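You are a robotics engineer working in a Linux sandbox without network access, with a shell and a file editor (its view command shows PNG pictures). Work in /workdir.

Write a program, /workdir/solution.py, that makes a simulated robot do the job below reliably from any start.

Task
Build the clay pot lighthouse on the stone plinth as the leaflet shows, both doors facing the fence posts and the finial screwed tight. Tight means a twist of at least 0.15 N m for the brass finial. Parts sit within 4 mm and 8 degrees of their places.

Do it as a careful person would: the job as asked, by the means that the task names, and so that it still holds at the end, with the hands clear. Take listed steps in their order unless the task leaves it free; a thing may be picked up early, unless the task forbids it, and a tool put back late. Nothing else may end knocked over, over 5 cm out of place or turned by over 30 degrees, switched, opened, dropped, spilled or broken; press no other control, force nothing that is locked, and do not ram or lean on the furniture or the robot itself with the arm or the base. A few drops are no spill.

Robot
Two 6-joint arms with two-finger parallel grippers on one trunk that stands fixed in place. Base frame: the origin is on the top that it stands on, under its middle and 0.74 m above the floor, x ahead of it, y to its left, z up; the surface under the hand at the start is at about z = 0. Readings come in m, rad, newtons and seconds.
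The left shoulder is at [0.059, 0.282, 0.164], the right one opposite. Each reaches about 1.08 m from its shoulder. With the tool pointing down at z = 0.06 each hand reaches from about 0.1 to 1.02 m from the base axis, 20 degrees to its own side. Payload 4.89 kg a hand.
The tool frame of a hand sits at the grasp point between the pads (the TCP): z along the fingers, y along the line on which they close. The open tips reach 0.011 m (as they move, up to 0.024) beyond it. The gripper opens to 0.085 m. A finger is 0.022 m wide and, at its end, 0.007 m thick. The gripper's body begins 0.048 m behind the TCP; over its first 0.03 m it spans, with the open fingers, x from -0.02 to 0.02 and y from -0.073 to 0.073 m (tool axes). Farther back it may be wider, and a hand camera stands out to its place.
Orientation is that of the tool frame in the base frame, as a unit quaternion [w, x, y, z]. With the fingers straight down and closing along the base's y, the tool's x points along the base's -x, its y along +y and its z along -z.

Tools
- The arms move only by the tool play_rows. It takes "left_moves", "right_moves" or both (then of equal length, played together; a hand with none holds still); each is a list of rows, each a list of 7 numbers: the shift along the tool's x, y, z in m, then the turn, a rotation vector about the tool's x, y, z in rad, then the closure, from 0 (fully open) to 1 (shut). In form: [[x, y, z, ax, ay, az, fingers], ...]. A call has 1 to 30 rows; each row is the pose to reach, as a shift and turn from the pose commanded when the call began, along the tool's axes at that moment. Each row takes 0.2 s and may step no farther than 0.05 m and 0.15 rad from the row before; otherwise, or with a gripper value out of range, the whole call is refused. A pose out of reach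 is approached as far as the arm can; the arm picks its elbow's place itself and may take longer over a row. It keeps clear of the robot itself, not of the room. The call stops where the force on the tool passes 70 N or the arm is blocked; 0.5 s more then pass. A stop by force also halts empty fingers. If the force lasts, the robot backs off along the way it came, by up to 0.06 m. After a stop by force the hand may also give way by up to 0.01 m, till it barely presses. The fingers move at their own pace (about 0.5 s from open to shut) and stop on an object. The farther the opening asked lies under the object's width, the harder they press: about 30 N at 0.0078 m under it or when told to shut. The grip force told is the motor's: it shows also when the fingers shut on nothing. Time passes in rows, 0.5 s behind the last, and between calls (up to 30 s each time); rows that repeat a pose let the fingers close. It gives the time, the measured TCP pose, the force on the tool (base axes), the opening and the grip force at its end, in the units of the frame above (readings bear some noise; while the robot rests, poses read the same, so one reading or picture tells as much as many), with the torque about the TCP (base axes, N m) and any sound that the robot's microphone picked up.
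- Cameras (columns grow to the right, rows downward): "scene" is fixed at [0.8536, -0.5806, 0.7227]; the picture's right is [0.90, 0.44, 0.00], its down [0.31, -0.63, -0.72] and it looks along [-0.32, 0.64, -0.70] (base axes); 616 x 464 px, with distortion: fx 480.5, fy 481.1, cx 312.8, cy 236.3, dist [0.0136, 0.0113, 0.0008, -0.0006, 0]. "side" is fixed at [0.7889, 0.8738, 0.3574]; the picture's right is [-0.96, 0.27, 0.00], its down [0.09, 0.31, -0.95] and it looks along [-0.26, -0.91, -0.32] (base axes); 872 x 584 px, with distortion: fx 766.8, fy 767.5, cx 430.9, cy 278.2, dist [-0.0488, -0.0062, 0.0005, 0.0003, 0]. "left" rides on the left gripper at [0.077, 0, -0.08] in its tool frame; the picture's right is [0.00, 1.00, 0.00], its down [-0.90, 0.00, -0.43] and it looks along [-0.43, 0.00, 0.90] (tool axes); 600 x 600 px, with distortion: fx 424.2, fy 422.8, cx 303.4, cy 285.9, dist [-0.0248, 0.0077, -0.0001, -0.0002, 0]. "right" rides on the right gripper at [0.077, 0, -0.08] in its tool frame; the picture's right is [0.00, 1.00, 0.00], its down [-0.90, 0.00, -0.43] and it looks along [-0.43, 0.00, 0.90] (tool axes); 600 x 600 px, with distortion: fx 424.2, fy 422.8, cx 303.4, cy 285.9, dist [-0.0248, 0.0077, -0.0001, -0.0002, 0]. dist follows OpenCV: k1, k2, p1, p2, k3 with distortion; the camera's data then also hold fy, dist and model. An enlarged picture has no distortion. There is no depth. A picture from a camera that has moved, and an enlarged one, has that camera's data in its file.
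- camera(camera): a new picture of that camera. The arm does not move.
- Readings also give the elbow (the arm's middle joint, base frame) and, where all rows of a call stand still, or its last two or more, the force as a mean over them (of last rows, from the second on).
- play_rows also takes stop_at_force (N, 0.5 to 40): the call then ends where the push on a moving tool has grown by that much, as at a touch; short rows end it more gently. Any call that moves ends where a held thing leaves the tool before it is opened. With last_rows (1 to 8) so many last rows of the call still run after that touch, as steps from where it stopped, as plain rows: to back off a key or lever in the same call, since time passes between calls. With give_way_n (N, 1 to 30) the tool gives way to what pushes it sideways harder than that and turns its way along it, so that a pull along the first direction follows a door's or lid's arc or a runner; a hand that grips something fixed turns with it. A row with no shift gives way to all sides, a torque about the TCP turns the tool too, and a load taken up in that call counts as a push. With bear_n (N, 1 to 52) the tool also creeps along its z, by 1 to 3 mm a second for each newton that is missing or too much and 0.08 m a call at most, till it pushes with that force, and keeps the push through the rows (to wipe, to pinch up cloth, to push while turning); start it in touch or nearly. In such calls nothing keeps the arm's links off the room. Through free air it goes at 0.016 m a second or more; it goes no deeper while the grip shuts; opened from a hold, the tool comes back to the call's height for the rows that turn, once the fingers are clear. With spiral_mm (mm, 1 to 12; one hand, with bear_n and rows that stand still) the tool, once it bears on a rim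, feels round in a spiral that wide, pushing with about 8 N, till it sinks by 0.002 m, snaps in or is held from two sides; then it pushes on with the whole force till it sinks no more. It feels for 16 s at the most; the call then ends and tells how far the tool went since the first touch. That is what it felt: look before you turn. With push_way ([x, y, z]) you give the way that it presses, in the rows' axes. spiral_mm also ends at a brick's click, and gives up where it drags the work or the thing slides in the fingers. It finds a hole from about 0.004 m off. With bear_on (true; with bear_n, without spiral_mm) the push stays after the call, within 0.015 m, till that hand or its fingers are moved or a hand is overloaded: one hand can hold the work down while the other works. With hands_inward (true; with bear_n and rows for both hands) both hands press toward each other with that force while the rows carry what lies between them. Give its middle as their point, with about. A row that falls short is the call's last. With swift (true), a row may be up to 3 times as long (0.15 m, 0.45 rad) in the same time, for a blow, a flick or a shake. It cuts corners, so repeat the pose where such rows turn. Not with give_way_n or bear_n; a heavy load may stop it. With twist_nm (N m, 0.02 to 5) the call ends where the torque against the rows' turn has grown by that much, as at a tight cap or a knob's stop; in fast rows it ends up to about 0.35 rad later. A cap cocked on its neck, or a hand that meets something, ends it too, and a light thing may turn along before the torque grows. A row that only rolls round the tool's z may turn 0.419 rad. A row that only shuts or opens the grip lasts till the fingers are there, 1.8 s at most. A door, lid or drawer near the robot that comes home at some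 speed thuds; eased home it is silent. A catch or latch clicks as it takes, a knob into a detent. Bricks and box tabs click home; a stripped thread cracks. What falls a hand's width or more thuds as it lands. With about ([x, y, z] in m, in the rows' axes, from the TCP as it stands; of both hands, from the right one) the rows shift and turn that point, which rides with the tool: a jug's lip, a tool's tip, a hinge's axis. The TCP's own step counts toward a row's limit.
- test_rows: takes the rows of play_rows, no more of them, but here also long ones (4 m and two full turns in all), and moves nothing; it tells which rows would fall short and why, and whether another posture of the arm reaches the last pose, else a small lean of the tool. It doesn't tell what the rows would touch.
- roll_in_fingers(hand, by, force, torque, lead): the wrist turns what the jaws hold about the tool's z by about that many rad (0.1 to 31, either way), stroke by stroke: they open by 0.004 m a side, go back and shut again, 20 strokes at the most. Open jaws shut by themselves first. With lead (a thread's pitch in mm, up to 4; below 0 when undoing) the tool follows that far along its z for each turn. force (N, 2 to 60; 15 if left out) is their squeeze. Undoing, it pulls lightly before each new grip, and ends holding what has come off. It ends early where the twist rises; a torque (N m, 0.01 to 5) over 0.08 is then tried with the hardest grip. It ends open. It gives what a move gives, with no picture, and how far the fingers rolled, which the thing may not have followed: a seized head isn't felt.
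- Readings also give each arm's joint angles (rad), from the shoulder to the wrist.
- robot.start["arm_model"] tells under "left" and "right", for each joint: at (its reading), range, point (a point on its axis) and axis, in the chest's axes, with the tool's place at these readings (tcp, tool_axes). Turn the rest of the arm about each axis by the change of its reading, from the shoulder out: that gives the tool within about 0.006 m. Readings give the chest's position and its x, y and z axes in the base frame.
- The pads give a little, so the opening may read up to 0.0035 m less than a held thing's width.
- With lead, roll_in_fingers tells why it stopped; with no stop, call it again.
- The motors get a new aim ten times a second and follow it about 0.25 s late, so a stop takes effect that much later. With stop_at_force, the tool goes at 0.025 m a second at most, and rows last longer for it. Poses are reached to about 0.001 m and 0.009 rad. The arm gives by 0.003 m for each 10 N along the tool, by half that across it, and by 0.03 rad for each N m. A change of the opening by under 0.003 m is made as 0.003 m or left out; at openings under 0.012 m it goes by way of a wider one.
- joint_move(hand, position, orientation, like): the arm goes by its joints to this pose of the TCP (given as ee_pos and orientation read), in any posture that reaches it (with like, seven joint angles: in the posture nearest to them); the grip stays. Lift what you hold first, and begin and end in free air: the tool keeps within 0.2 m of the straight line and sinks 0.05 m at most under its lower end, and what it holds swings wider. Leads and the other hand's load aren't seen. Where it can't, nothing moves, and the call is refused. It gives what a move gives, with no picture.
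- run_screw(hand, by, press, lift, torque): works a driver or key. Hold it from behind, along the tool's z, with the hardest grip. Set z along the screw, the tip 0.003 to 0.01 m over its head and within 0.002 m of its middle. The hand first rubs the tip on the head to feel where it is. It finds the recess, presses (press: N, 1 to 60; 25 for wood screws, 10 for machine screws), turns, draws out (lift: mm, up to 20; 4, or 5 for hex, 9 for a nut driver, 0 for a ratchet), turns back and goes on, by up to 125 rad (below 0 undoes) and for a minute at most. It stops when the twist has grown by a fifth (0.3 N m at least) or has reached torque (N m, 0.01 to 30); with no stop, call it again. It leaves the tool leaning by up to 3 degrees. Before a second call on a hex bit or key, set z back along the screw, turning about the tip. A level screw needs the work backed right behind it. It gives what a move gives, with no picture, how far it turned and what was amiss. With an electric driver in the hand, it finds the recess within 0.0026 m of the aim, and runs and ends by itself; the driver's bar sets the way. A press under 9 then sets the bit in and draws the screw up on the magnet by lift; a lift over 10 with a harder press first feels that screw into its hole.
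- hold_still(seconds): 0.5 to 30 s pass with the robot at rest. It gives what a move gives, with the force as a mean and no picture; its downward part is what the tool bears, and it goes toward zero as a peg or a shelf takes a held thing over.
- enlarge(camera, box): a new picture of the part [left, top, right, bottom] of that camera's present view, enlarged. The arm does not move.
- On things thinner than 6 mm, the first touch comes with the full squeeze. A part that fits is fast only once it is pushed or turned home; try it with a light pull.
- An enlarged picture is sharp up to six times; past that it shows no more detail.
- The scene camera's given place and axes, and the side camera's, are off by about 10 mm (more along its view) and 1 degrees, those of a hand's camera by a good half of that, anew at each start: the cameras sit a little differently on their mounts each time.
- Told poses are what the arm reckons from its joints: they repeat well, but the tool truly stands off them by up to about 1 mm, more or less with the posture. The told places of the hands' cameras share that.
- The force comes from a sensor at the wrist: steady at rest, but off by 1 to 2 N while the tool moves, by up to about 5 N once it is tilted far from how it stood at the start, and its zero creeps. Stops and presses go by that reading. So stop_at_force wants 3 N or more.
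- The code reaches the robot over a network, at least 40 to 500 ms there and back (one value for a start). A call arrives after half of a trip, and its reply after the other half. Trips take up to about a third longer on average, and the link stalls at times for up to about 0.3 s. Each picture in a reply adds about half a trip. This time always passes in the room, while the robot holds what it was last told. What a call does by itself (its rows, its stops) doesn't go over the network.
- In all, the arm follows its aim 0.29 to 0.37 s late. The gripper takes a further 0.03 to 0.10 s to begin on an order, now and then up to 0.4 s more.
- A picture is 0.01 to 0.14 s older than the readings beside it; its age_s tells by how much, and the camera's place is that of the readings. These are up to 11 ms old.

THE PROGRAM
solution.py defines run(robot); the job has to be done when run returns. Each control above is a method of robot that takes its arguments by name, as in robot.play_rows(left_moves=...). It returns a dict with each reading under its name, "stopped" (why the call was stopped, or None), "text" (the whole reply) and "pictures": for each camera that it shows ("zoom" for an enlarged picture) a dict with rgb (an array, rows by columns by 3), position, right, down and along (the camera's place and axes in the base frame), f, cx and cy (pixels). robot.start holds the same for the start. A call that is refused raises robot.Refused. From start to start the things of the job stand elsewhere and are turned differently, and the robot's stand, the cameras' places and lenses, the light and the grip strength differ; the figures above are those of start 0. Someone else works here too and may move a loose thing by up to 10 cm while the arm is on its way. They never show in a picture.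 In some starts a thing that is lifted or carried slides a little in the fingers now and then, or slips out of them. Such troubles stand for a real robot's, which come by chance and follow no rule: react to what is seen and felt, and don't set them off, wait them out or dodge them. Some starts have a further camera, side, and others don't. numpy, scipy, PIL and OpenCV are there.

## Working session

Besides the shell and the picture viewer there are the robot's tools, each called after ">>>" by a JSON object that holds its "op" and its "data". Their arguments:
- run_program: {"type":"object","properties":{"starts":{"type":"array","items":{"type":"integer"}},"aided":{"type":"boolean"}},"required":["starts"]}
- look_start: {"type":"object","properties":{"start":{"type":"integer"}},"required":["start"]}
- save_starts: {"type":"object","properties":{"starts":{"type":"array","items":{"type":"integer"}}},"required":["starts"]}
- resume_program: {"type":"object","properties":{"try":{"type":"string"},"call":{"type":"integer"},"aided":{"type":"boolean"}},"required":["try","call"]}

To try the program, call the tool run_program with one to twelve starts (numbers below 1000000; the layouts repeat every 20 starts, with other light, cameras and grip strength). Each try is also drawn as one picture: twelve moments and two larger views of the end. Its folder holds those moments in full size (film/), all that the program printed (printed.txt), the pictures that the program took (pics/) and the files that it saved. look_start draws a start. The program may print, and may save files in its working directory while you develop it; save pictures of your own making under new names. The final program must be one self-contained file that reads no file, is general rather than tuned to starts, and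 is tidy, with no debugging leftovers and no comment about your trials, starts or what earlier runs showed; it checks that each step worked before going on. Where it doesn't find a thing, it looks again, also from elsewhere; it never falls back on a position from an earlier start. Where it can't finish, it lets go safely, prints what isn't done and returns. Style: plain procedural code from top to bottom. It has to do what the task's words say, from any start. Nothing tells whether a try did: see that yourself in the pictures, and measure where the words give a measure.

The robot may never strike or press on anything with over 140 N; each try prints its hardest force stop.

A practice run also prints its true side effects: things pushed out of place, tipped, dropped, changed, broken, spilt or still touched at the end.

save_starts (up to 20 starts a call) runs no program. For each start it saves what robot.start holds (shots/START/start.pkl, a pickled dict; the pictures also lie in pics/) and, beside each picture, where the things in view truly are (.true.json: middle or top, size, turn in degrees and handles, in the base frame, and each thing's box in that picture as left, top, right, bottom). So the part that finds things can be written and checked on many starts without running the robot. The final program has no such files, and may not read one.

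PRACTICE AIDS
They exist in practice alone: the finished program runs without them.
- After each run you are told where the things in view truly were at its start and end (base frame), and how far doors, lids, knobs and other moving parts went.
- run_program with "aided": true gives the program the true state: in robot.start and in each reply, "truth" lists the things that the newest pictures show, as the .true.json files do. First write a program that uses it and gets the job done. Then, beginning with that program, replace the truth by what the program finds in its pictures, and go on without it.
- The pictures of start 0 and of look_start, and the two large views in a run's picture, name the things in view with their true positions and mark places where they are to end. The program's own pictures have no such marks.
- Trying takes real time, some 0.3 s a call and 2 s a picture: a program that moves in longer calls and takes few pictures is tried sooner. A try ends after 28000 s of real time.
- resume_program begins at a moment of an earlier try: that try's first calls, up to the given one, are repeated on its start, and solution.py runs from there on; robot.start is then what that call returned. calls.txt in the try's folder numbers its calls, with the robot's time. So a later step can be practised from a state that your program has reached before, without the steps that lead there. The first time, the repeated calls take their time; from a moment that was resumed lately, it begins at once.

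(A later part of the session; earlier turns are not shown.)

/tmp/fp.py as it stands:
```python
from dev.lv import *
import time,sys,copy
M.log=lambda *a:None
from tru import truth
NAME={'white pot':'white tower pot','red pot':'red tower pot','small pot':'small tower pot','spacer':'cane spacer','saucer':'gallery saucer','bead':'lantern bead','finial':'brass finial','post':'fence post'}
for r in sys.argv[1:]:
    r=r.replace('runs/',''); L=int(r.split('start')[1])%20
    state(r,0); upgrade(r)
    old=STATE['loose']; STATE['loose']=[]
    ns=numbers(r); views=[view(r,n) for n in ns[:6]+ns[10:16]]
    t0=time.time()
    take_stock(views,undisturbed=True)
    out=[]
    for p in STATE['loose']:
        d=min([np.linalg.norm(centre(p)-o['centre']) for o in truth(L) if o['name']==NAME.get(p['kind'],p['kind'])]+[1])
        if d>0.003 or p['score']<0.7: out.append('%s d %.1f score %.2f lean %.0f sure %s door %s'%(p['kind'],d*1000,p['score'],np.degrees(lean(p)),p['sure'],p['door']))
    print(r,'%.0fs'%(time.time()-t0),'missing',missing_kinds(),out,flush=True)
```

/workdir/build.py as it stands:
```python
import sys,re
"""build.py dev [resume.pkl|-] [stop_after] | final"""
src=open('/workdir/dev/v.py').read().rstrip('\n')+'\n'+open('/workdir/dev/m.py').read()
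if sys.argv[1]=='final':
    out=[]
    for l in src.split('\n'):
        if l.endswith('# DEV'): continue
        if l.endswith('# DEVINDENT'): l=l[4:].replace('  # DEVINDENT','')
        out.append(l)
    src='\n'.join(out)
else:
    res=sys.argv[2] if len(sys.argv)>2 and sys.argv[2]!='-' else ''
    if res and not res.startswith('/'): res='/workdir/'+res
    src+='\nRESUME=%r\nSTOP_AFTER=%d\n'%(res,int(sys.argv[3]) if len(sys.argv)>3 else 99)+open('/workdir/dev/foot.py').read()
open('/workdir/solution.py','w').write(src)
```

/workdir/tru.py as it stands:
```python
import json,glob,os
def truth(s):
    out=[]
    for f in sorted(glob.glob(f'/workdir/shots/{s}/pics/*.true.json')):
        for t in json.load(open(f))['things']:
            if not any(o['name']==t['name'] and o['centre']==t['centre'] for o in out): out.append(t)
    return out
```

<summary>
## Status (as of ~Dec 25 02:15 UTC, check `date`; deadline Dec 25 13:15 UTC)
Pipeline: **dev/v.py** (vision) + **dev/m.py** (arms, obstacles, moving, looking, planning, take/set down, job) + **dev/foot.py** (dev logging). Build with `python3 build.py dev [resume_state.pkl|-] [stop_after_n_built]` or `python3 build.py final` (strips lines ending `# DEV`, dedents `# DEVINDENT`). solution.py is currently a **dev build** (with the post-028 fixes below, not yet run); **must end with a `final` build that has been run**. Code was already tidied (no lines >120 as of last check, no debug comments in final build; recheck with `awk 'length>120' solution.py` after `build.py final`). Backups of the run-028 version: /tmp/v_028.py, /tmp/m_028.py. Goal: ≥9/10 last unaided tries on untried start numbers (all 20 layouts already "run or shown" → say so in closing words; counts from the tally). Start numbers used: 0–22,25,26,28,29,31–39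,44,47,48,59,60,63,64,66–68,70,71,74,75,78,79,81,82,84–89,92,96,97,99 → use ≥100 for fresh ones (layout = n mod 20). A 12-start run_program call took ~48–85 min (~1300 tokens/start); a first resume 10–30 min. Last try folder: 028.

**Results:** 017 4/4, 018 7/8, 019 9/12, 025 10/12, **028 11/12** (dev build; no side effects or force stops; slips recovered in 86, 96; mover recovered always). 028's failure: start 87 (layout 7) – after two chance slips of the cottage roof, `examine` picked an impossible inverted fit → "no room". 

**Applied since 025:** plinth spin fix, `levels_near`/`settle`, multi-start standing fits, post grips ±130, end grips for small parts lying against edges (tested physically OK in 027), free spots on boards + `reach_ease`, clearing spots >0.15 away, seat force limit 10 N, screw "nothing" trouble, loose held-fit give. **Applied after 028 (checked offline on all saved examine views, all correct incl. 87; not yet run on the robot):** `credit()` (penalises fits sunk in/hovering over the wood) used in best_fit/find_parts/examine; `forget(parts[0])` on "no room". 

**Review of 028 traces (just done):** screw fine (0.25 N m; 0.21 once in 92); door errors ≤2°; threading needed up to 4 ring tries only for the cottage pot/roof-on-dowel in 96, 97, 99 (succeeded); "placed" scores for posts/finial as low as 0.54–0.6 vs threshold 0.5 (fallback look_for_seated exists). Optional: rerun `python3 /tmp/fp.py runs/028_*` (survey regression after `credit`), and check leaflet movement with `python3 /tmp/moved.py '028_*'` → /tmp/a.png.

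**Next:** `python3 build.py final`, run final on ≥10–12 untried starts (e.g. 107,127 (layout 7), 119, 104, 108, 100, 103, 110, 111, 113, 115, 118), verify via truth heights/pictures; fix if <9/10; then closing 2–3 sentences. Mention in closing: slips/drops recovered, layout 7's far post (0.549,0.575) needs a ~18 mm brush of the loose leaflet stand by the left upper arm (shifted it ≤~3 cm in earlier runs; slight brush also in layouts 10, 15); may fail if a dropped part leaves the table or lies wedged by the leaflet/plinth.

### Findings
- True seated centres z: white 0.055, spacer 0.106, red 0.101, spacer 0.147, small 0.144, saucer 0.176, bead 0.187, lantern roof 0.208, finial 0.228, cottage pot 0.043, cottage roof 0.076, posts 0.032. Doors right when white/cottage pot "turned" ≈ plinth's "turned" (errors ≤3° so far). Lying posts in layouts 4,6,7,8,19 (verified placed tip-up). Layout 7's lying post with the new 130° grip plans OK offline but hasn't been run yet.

```bash
cd /workdir && ls && python3 /tmp/fp.py runs/028_* 2>&1 | tail -60
```

```text
build.py
conv
dev
ed.py
exp.sh
mont.py
pics
runs
shots
solution.py
start0
tru.py
028_start81 4s missing [] []
028_start82 5s missing [] []
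028_start84 19s missing [] ['small pot d 3.8 score 0.94 lean 9 sure False door False', 'post d 2.5 score 0.68 lean 94 sure False door False']
028_start85 7s missing [] ['red pot d 0.8 score 0.69 lean 0 sure True door False']
028_start86 5s missing [] []
028_start87 6s missing [] ['post d 3.3 score 0.85 lean 105 sure False door False']
028_start88 6s missing [] []
028_start89 16s missing [] []
028_start92 23s missing [] []
028_start96 7s missing [] ['cottage pot d 4.9 score 0.58 lean 5 sure False door False']
028_start97 4s missing [] []
028_start99 6s missing [] []
```

```bash
cd /workdir && python3 build.py final && awk 'length>120' solution.py | head; wc -l solution.py; grep -n "DEV\|truth\|open(\|pickle\|imwrite" solution.py | head; python3 -c "import ast;ast.parse(open('solution.py').read())"; sed -n 1,420p solution.py
```

```text
1896 solution.py
"""Builds the clay pot lighthouse on its plinth, in the order of the leaflet."""
import functools
import itertools

import cv2
import numpy as np
from scipy.interpolate import RegularGridInterpolator
from scipy.optimize import least_squares
from scipy.spatial import cKDTree
from scipy.spatial.transform import Rotation

# ---------------------------------------------------------------- the kit

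RED, YELLOW, BLUE, WHITE, BLACK, CANE, STONE, HOLE, STEEL, PLAIN = range(10)
UP = np.array([0.0, 0.0, 1.0])
HEADINGS = np.arange(12) * np.pi / 6


def lathe(paint, *corners):
    """A turned part from its corners (radius mm, height mm, paint of the face that follows)."""
    corners = np.array(corners, float)
    profile = corners[:, :2] / 1000
    return dict(paint=paint, profile=profile, faces=corners[:-1, 2].astype(int),
                radius=profile[:, 0].max(), height=profile[:, 1].max())


def flowerpot(body, rim, r_rim, h_rim, r_low, r_top, height):
    ceiling = height - 4.6
    return lathe(body, (5.1, ceiling, HOLE), (r_top - 3, ceiling, HOLE), (r_rim - 4, 0, rim),
                 (r_rim, 0, rim), (r_rim - 0.5, h_rim, rim), (r_low, h_rim + 2.2, body),
                 (r_top, height, body), (5.1, height, HOLE), (5.1, ceiling, HOLE))


def tube(paint, radius, height):
    return lathe(paint, (4.9, 0, paint), (radius, 0, paint), (radius, height - 0.3, paint),
                 (4.9, height, HOLE), (4.9, 0, HOLE))


KINDS = {
    "white pot": flowerpot(WHITE, RED, 38, 12.3, 35.7, 22.7, 66),
    "red pot": flowerpot(RED, WHITE, 33, 10.5, 30.5, 19.6, 55),
    "small pot": flowerpot(WHITE, RED, 29, 9.8, 26.6, 17.0, 51),
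    "cottage pot": flowerpot(YELLOW, YELLOW, 26, 8.3, 23.9, 15.1, 42),
    "spacer": tube(CANE, 10.5, 36),
    "bead": tube(YELLOW, 13.9, 26),
    "saucer": lathe(BLACK, (4.9, 0, BLACK), (27.2, 0, BLACK), (27.2, 13.7, BLACK), (23.4, 13.7, BLACK),
                    (23.4, 4.7, BLACK), (4.9, 4.7, PLAIN), (4.9, 0, PLAIN)),
    "lantern roof": lathe(RED, (6, 0, RED), (21, 0, RED), (21, 8, RED), (4.7, 16, HOLE), (4.7, 2, HOLE)),
    "cottage roof": lathe(BLUE, (0, 0, BLUE), (23.8, 0, BLUE), (23.8, 7.9, BLUE), (0, 24.2, BLUE)),
    "finial": lathe(YELLOW, (0, 0, YELLOW), (12, 0, YELLOW), (12, 12.7, YELLOW), (8.5, 13, YELLOW),
                    (8.5, 18, YELLOW), (4, 22.5, YELLOW), (0, 24, YELLOW)),
    "post": lathe(WHITE, (0, 0, WHITE), (5.7, 0, WHITE), (7, 1.3, WHITE), (7, 40, WHITE), (3, 44, WHITE),
                  (0, 44, WHITE)),
    "rod": lathe(STEEL, (4, 22, STEEL), (4, 223, STEEL), (3.2, 224, STEEL), (0, 224, STEEL)),
    "dowel": lathe(CANE, (4, 22, CANE), (4, 73, CANE), (2, 75, CANE), (0, 75, CANE)),
}
# The angles (degrees) by which parts lean when they have fallen over.
TOPPLED = {kind: (105.5, 180) if "pot" in kind else (90,) for kind in KINDS} | {
    "saucer": (90, 180), "lantern roof": (90, 180), "cottage roof": (90, 146)}
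ORDER = ["white pot", "spacer", "red pot", "spacer", "small pot", "saucer", "bead", "lantern roof", "finial",
         "cottage pot", "cottage roof", "post", "post", "post", "post"]

# The plinth's own x runs from the rod toward the fence.
DECK = 0.022
ROD, DOWEL = np.array([-0.025, 0.04, 0.0]), np.array([-0.028, -0.055, 0.0])
PLINTH_HALF = np.array([0.075, 0.1])
HOLES = np.array([[0.054, across, DECK] for across in (-0.075, -0.025, 0.025, 0.075)])
HOLE_RADIUS, HOLE_DEPTH = 0.0073, 0.012

BOARD_HALF, BOARD_TOP = np.array([0.135, 0.1]), 0.009
LEAFLET_HALF, LEAFLET_FOOT, LEAFLET_LENGTH, LEAFLET_LEAN = 0.2105, 0.0068, 0.3073, np.radians(30.5)

CAMERA_PLACE = np.array([0.077, 0, -0.08])
CAMERA_AXES = np.array([[0, -0.9028, -0.43], [1, 0, 0], [0, -0.43, 0.9028]])
OPEN = 0.085

STATE = {}

# ---------------------------------------------------------------- geometry


def unit(v):
    return v / np.maximum(np.linalg.norm(v, axis=-1, keepdims=True), 1e-12)


def turn(vector):
    return Rotation.from_rotvec(vector).as_matrix()


def turn_z(angle):
    return turn([0, 0, angle])


def rotvec(R):
    return Rotation.from_matrix(R).as_rotvec()


def ramp(x, middle, half):
    """0 to 1 as x goes from middle - half to middle + half."""
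    return np.clip(0.5 + (x - middle) / (2 * half), 0, 1)


def grid(x0, x1, y0, y1, step, z):
    x, y = np.meshgrid(np.arange(x0, x1, step), np.arange(y0, y1, step))
    return np.dstack([x, y, np.full_like(x, z)])


SHEET = turn([0, -LEAFLET_LEAN, 0])


def centre(part):
    return part["p"] + part["R"][:, 2] * KINDS[part["kind"]]["height"] / 2


def cast(profile, origin, rays):
    """Distance to the first face of a turned part along each ray, and that face (-1 for none)."""
    r0, z0 = profile[:-1].T
    dr, dz = np.diff(profile, axis=0).T
    dz = np.where(abs(dz) < 1e-5, 1e-5, dz)
    e, g = r0 + dr / dz * (origin[2] - z0), dr / dz * rays[:, 2:]
    a = (rays[:, :2] ** 2).sum(1)[:, None] - g * g
    b = (rays[:, :2] @ origin[:2])[:, None] - e * g
    c = origin[:2] @ origin[:2] - e * e
    with np.errstate(all="ignore"):
        t = (-b + np.array([-1, 1])[:, None, None] * np.sqrt(b * b - a * c)) / a
        along = (origin[2] + t * rays[:, 2:] - z0) / dz
        t = np.where((along >= 0) & (along <= 1) & (t > 0), t, np.inf).min(0)
    return t.min(1), np.where(np.isfinite(t.min(1)), t.argmin(1), -1)


def tip_reach(width):
    """How far the finger tips stand beyond the TCP at this opening."""
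    return np.sqrt(0.0575 ** 2 - (width / 2 - 0.0055) ** 2) - 0.033


def chain(start, end, count):
    return np.linspace(np.array(start, float), np.array(end, float), count)


def carried(p, R, balls):
    """The middles and radii of balls that ride on a frame."""
    return p[..., None, :] + balls[:, :3] @ np.swapaxes(R, -1, -2), balls[:, 3]


def finger_balls(width):
    """Balls (x, y, z, radius; tool frame) that fill the fingers and their linkages."""
    y, tip = width / 2, tip_reach(width)
    knuckle, swing = tip - 0.0445, 0.68 - 9.4 * width
    crank = (0.0306 + 0.0317 * np.cos(swing), -0.0835 + 0.0317 * np.sin(swing))
    balls = [chain((x, y + 0.004, tip - 0.004, 0.0046), (x, y + 0.004, tip - 0.034, 0.0046), 6)
             for x in (-0.007, 0, 0.007)]
    for x in (-0.006, 0.006):
        balls.append(chain((x, y + 0.009, knuckle + 0.02, 0.006), (x, y + 0.02, knuckle - 0.004, 0.011), 4))
        balls.append(chain((x, y + 0.024, knuckle - 0.012, 0.01), (x, *crank, 0.011), 4))
    for x in (-0.012, 0, 0.012):
        balls.append(chain((x, y + 0.008, knuckle, 0.008), (x, 0.013, -0.0775, 0.008), 6))
    balls = np.vstack(balls)
    return np.vstack([balls, balls * [1, -1, 1, 1]])


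# ---------------------------------------------------------------- pictures


def make_view(picture, hand, tcp, width, other_arm, screens):
    """A picture without distortion, with the camera's place and what may stand before it."""
    rgb, f = picture["rgb"], picture["f"]
    if "dist" in picture:
        lens = np.array([[f, 0, picture["cx"]], [0, picture["fy"], picture["cy"]], [0, 0, 1]])
        ideal = np.array([[f, 0, picture["cx"]], [0, f, picture["cy"]], [0, 0, 1]])
        rgb = cv2.undistort(rgb, lens, np.array(picture["dist"], float), None, ideal)
    axes = Rotation.from_matrix(np.c_[picture["right"], picture["down"], picture["along"]]).as_matrix()
    tool = Rotation.from_matrix(axes @ CAMERA_AXES.T).as_matrix()
    balls = np.vstack([np.c_[carried(tcp, tool, finger_balls(width))], other_arm])
    view = dict(hand=hand, img=cv2.GaussianBlur(rgb.astype(np.float32), (0, 0), 0.7), f=f,
                c=np.array([picture["cx"], picture["cy"]]), p=tcp + tool @ CAMERA_PLACE, R=axes,
                tool=(tcp, tool), robot=balls, screens=screens)
    mask_robot(view)
    return view


def mask_robot(view):
    view["free"] = np.zeros(view["img"].shape[:2], np.uint8)
    view["free"][6:-6, 6:-6] = 1
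    p, R = eye(view)
    middles, radii = view["robot"][:, :3], view["robot"][:, 3]
    for uv, depth, radius in zip(project(view, middles), (middles - p) @ R[:, 2], radii):
        if depth > 2 * radius:
            cv2.circle(view["free"], tuple(int(c) for c in uv), int(1.15 * view["f"] * radius / depth), 0, -1)


def eye(view):
    """The camera's place and axes, corrected for how it sits on its mount."""
    mount = STATE["mount"][view["hand"]]
    return view["p"] + view["R"] @ mount[3:], view["R"] @ turn(mount[:3])


def project(view, points):
    p, R = eye(view)
    local = (points - p) @ R
    return view["c"] + view["f"] * local[..., :2] / np.maximum(local[..., 2:], 1e-3)


def lookup(image, uv, how=cv2.INTER_LINEAR):
    uv = np.asarray(uv, np.float32)
    return cv2.remap(image, uv, None, how) if uv.ndim == 3 else cv2.remap(image, uv[None], None, how)[0]


def in_view(view, uv):
    return lookup(view["free"], uv, cv2.INTER_NEAREST) > 0


def hues(colours):
    """Redness, yellowness and lightness, all logarithmic."""
    logs = np.log(np.maximum(colours, 0) + 6)
    return np.stack([logs[..., 0] - logs[..., 1], logs[..., 1] - logs[..., 2],
                     np.maximum(logs[..., 0], logs[..., 2])], -1)


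def wood_colour(views):
    bench = grid(0.36, 0.68, -0.4, 0.5, 0.005, 0)
    seen = [lookup(v["img"], project(v, bench))[in_view(v, project(v, bench))] for v in views]
    return np.median(hues(np.vstack(seen)), axis=0)


def paints(view, colours):
    """How much each colour looks like each paint, judged against the bench's wood."""
    a, b, light = np.moveaxis(hues(colours) - STATE["wood"][view["hand"]].astype(np.float32), -1, 0)
    red, blue = ramp(a, 0.45, 0.3), ramp(-a - b, 0.85, 0.25)
    grey = ramp(-a - b, 0.2, 0.17) * (1 - blue)
    return np.stack([red, ramp(b, 0.5, 0.3) * (1 - red), blue, grey * ramp(light, -0.65, 0.25),
                     ramp(-a - b, -0.05, 0.3) * (1 - blue) * ramp(light, -0.5, -0.7),
                     ramp(b, 0.09, 0.08) * ramp(b, 0.8, -0.15) * (1 - red),
                     grey * ramp(light, -1.0, 0.4), 2 * ramp(light, -0.8, -1.1), 0 * a + 1, 0 * a], -1)


def hidden(view, points):
    """Which points the view's screening parts hide or nearly hide."""
    place, behind = eye(view)[0], np.zeros(len(points), bool)
    for part in view["screens"]:
        profile, origin = KINDS[part["kind"]]["profile"], (place - part["p"]) @ part["R"]
        rays = (points - place) @ part["R"]
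        behind |= cast(profile + [0.0007, 0], origin, unit(rays))[0] < np.linalg.norm(rays, axis=1) - 0.003
    return behind


def find_edges(view, points, tangents, sides, reach, trust=0.0):
    """Looks across each modelled edge for a step between the paints on its two sides.

    A strong step between other colours counts by the share trust.
    Gives the step's offset in pixels, how clear it is (-1 where hidden), and the offset's
    derivative by the point's place."""
    p, R = eye(view)
    uv = project(view, points)
    along = unit(project(view, points + 1e-4 * tangents) - uv)
    across = along[:, ::-1] * [-1, 1]
    steps = np.arange(-int(2 * reach) - 4, int(2 * reach) + 5) / 2
    line = uv[:, None] + steps[:, None] * across[:, None]
    colours = sum(lookup(view["img"], line + k * along[:, None], cv2.INTER_CUBIC) for k in (-1, 0, 1)) / 3
    slope = np.linalg.norm(colours[:, 2:] - colours[:, :-2], axis=2)
    before, here, after = slope[:, 2:-4], slope[:, 3:-3], slope[:, 4:-2]
    rows, steps = np.arange(len(uv)), steps[4:-4]
    likeness = paints(view, colours)
    first, second = likeness[rows, :, sides[:, 0]], likeness[rows, :, sides[:, 1]]
    change = first[:, :-8] - first[:, 8:] + second[:, 8:] - second[:, :-8]
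    agree = np.where(sides[:, :1] == sides[:, 1:], 0.6 * np.minimum(first[:, :-8], first[:, 8:]),
                     np.clip(change / 0.3, 0, 1))
    agree = np.maximum(agree, trust * ramp(here, 5, 2.5) * np.where(sides[:, :1] == sides[:, 1:], 0.6, 1))
    merit = agree * np.sqrt(here) * ((here >= before) & (here > after)) * np.exp(-(steps / reach) ** 2)
    k = merit.argmax(1)
    a, b, c = before[rows, k], here[rows, k], after[rows, k]
    offset = steps[k] + np.clip(0.25 * (a - c) / np.minimum(a - 2 * b + c, -1e-6), -0.5, 0.5)
    clear = agree[rows, k] * ramp(b, 3, 2) * (merit[rows, k] > 0)
    clear[~in_view(view, uv) | hidden(view, points)] = -1
    local = (points - p) @ R
    pull = view["f"] / local[:, 2:] * np.c_[across, -(across * local[:, :2]).sum(1) / local[:, 2]]
    return offset, clear, pull @ R.T


def edge_weights(offset, clear, reach):
    return 2 * np.sqrt(np.maximum(clear, 0) / (1 + (offset / (0.3 * reach)) ** 2))


# ---------------------------------------------------------------- the parts


def outline(view, part):
    """The edges that a camera sees of a turned part: points, tangents, paints on either side."""
    kind = KINDS[part["kind"]]
    profile = kind["profile"]
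    origin = (eye(view)[0] - part["p"]) @ part["R"]
    pixel = np.linalg.norm(origin) / view["f"]
    points, tangents = [], []
    for r, z in np.unique(profile[profile[:, 0] > 0], axis=0):
        angle = np.linspace(0, 2 * np.pi, int(12 + 1200 * r), endpoint=False)
        points.append(np.c_[r * np.cos(angle), r * np.sin(angle), z + 0 * angle])
        tangents.append(np.c_[-np.sin(angle), np.cos(angle), 0 * angle])
    for (r0, z0), (r1, z1) in zip(profile, profile[1:]):
        if z1 - z0 > 0.003:
            cosine = (r0 + (r1 - r0) / (z1 - z0) * (origin[2] - z0)) / max(np.hypot(*origin[:2]), 1e-6)
            for sign in (-1, 1) if abs(cosine) < 0.98 else ():
                angle = np.arctan2(origin[1], origin[0]) + sign * np.arccos(cosine)
                ends = np.array([[r * np.cos(angle), r * np.sin(angle), z] for r, z in ((r0, z0), (r1, z1))])
                line = np.linspace(*ends, int(4 + 300 * (z1 - z0)))[1:-1]
                points.append(line)
                tangents.append(np.tile(unit(ends[1] - ends[0]), (len(line), 1)))
    points, tangents = np.vstack(points), np.vstack(tangents)
    rays = unit(points - origin)
    seen = cast(profile, origin, rays)[0] > np.linalg.norm(points - origin, axis=1) - 0.001
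    seen &= points[:, 2] >= part.get("sunk", -1)
    points, tangents, rays = points[seen], tangents[seen], rays[seen]
    aside = pixel * unit(np.cross(rays, tangents))
    faces = np.stack([cast(profile, origin, unit(points + s * aside - origin))[1] for s in (-2, -0.1, 0.1, 2)], 1)
    colours = np.where(faces < 0, PLAIN, kind["faces"][faces])
    normals = unit(np.diff(profile, axis=0))
    crease = (normals[faces[:, 1]] * normals[faces[:, 2]]).sum(1) < 0.85
    keep = np.where(colours[:, 1] == colours[:, 2],
                    crease & (colours == colours[:, :1]).all(1) & (colours[:, 0] < HOLE),
                    (colours[:, 0] == colours[:, 1]) & (colours[:, 2] == colours[:, 3]))
    sides = colours[:, 1:3]
    sides[(sides == STEEL).any(1)] = STEEL
    return part["p"] + points[keep] @ part["R"].T, tangents[keep] @ part["R"].T, sides[keep]


def fit_part(views, guess, stiffness, reaches, trust=0.0):
    """Moves a part till its outline lies on the edges in the views.

    stiffness (6 x 6) ties its turn and its centre to the guess. "score" tells the share of
    the outline that was found, leaving out the worst views."""
    part = dict(guess, score=0.0)
    half = KINDS[part["kind"]]["height"] / 2
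    for reach in reaches:
        middle = centre(part)
        drift = np.r_[rotvec(part["R"] @ guess["R"].T), middle - centre(guess)]
        rows, wanted, shares = [stiffness], [-stiffness @ drift], []
        for view in views:
            if np.any(abs(project(view, middle) - view["c"]) > 1.2 * view["c"]):
                continue
            points, tangents, sides = outline(view, part)
            if len(points) < 10:
                continue
            pixels = float(np.clip(reach * view["f"] / np.linalg.norm(middle - view["p"]), 2, 30))
            offset, clear, pull = find_edges(view, points, tangents, sides, pixels, trust)
            weight = edge_weights(offset, clear, pixels) * np.sqrt(12 / len(points))
            rows.append(np.c_[np.cross(points - middle, pull), pull] * weight[:, None])
            wanted.append(offset * weight)
            border = sides[:, 0] != sides[:, 1]
            if (clear[border] >= 0).mean() > (0.2 if trust else 0.5):
                shares.append((clear * (abs(offset) < 0.6 * pixels))[border & (clear >= 0)].mean())
        if not shares:
            return dict(part, score=0.0, views=0)
        best = sorted(shares)[(len(shares) - 1) // 3:]
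        step = np.linalg.lstsq(np.vstack(rows), np.concatenate(wanted), rcond=None)[0]
        R = turn(step[:3]) @ part["R"]
        part.update(R=R, p=middle + step[3:] - R[:, 2] * half, score=float(np.mean(best)), views=len(shares))
    return part


def ties(tilt, level, height):
    return np.diag(1 / np.array([tilt, tilt, tilt, level, level, height]))


def paint_map(views, points):
    """The paints seen at these points, as the mean over the views."""
    total, count = 0, 0
    for view in views:
        uv = project(view, points)
        seen = in_view(view, uv)[..., None].astype(np.float32)
        total, count = total + paints(view, lookup(view["img"], uv)) * seen, count + seen
    return total / np.maximum(count, 1)


def patches(layers, kind, most):
    """Places where a patch of the part's paint and size shows."""
    found = []
    for height, points, likeness in layers:
        if height < kind["height"] + 0.006:
            size = 0.55 * kind["radius"] / (points[0, 1, 0] - points[0, 0, 0])
            paint = likeness[..., kind["paint"]] - (likeness[..., YELLOW] if kind["paint"] == CANE else 0)
            blob = cv2.GaussianBlur(paint, (0, 0), size) - cv2.GaussianBlur(paint, (0, 0), 2 * size)
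            peak = (blob == cv2.dilate(blob, np.ones((7, 7)))) & (blob > 0.08)
            found += zip(blob[peak], points[peak])
    chosen = []
    for _, point in sorted(found, key=lambda pair: -pair[0]):
        if len(chosen) < most and all(np.hypot(*(point - other)[:2]) > kind["radius"] + 0.005 for other in chosen):
            chosen.append(point)
    return chosen


def lean(part):
    return np.arccos(np.clip(part["R"][2, 2], -1, 1))


def yaw_of(R):
    return np.arctan2(R[1, 0] - R[0, 1], R[0, 0] + R[1, 1])


def posed(kind, middle, R):
    return dict(kind=kind, R=R, p=np.asarray(middle) - R[:, 2] * KINDS[kind]["height"] / 2)


def resting(kind, point, angle=0.0, heading=0.0):
    """A part that rests with its centre over a point, and leans by an angle toward a heading."""
    radii, heights = KINDS[kind]["profile"].T
    drop = (radii * np.sin(angle) - (heights - KINDS[kind]["height"] / 2) * np.cos(angle)).max()
    return posed(kind, point + drop * UP, turn_z(heading) @ turn([0, angle, 0]))


def toppled(kind, point):
    """All the ways in which a part may have fallen over at a point."""
    return [resting(kind, point, np.radians(angle), heading) for angle in TOPPLED[kind]
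            for heading in (HEADINGS if angle < 180 else HEADINGS[:1])]


def best_scored(fits):
    return max(fits, key=lambda fit: fit["score"])


def credit(part):
    """A fit's score, less where the part would reach into the wood or hover over it."""
    middle = centre(part)
```

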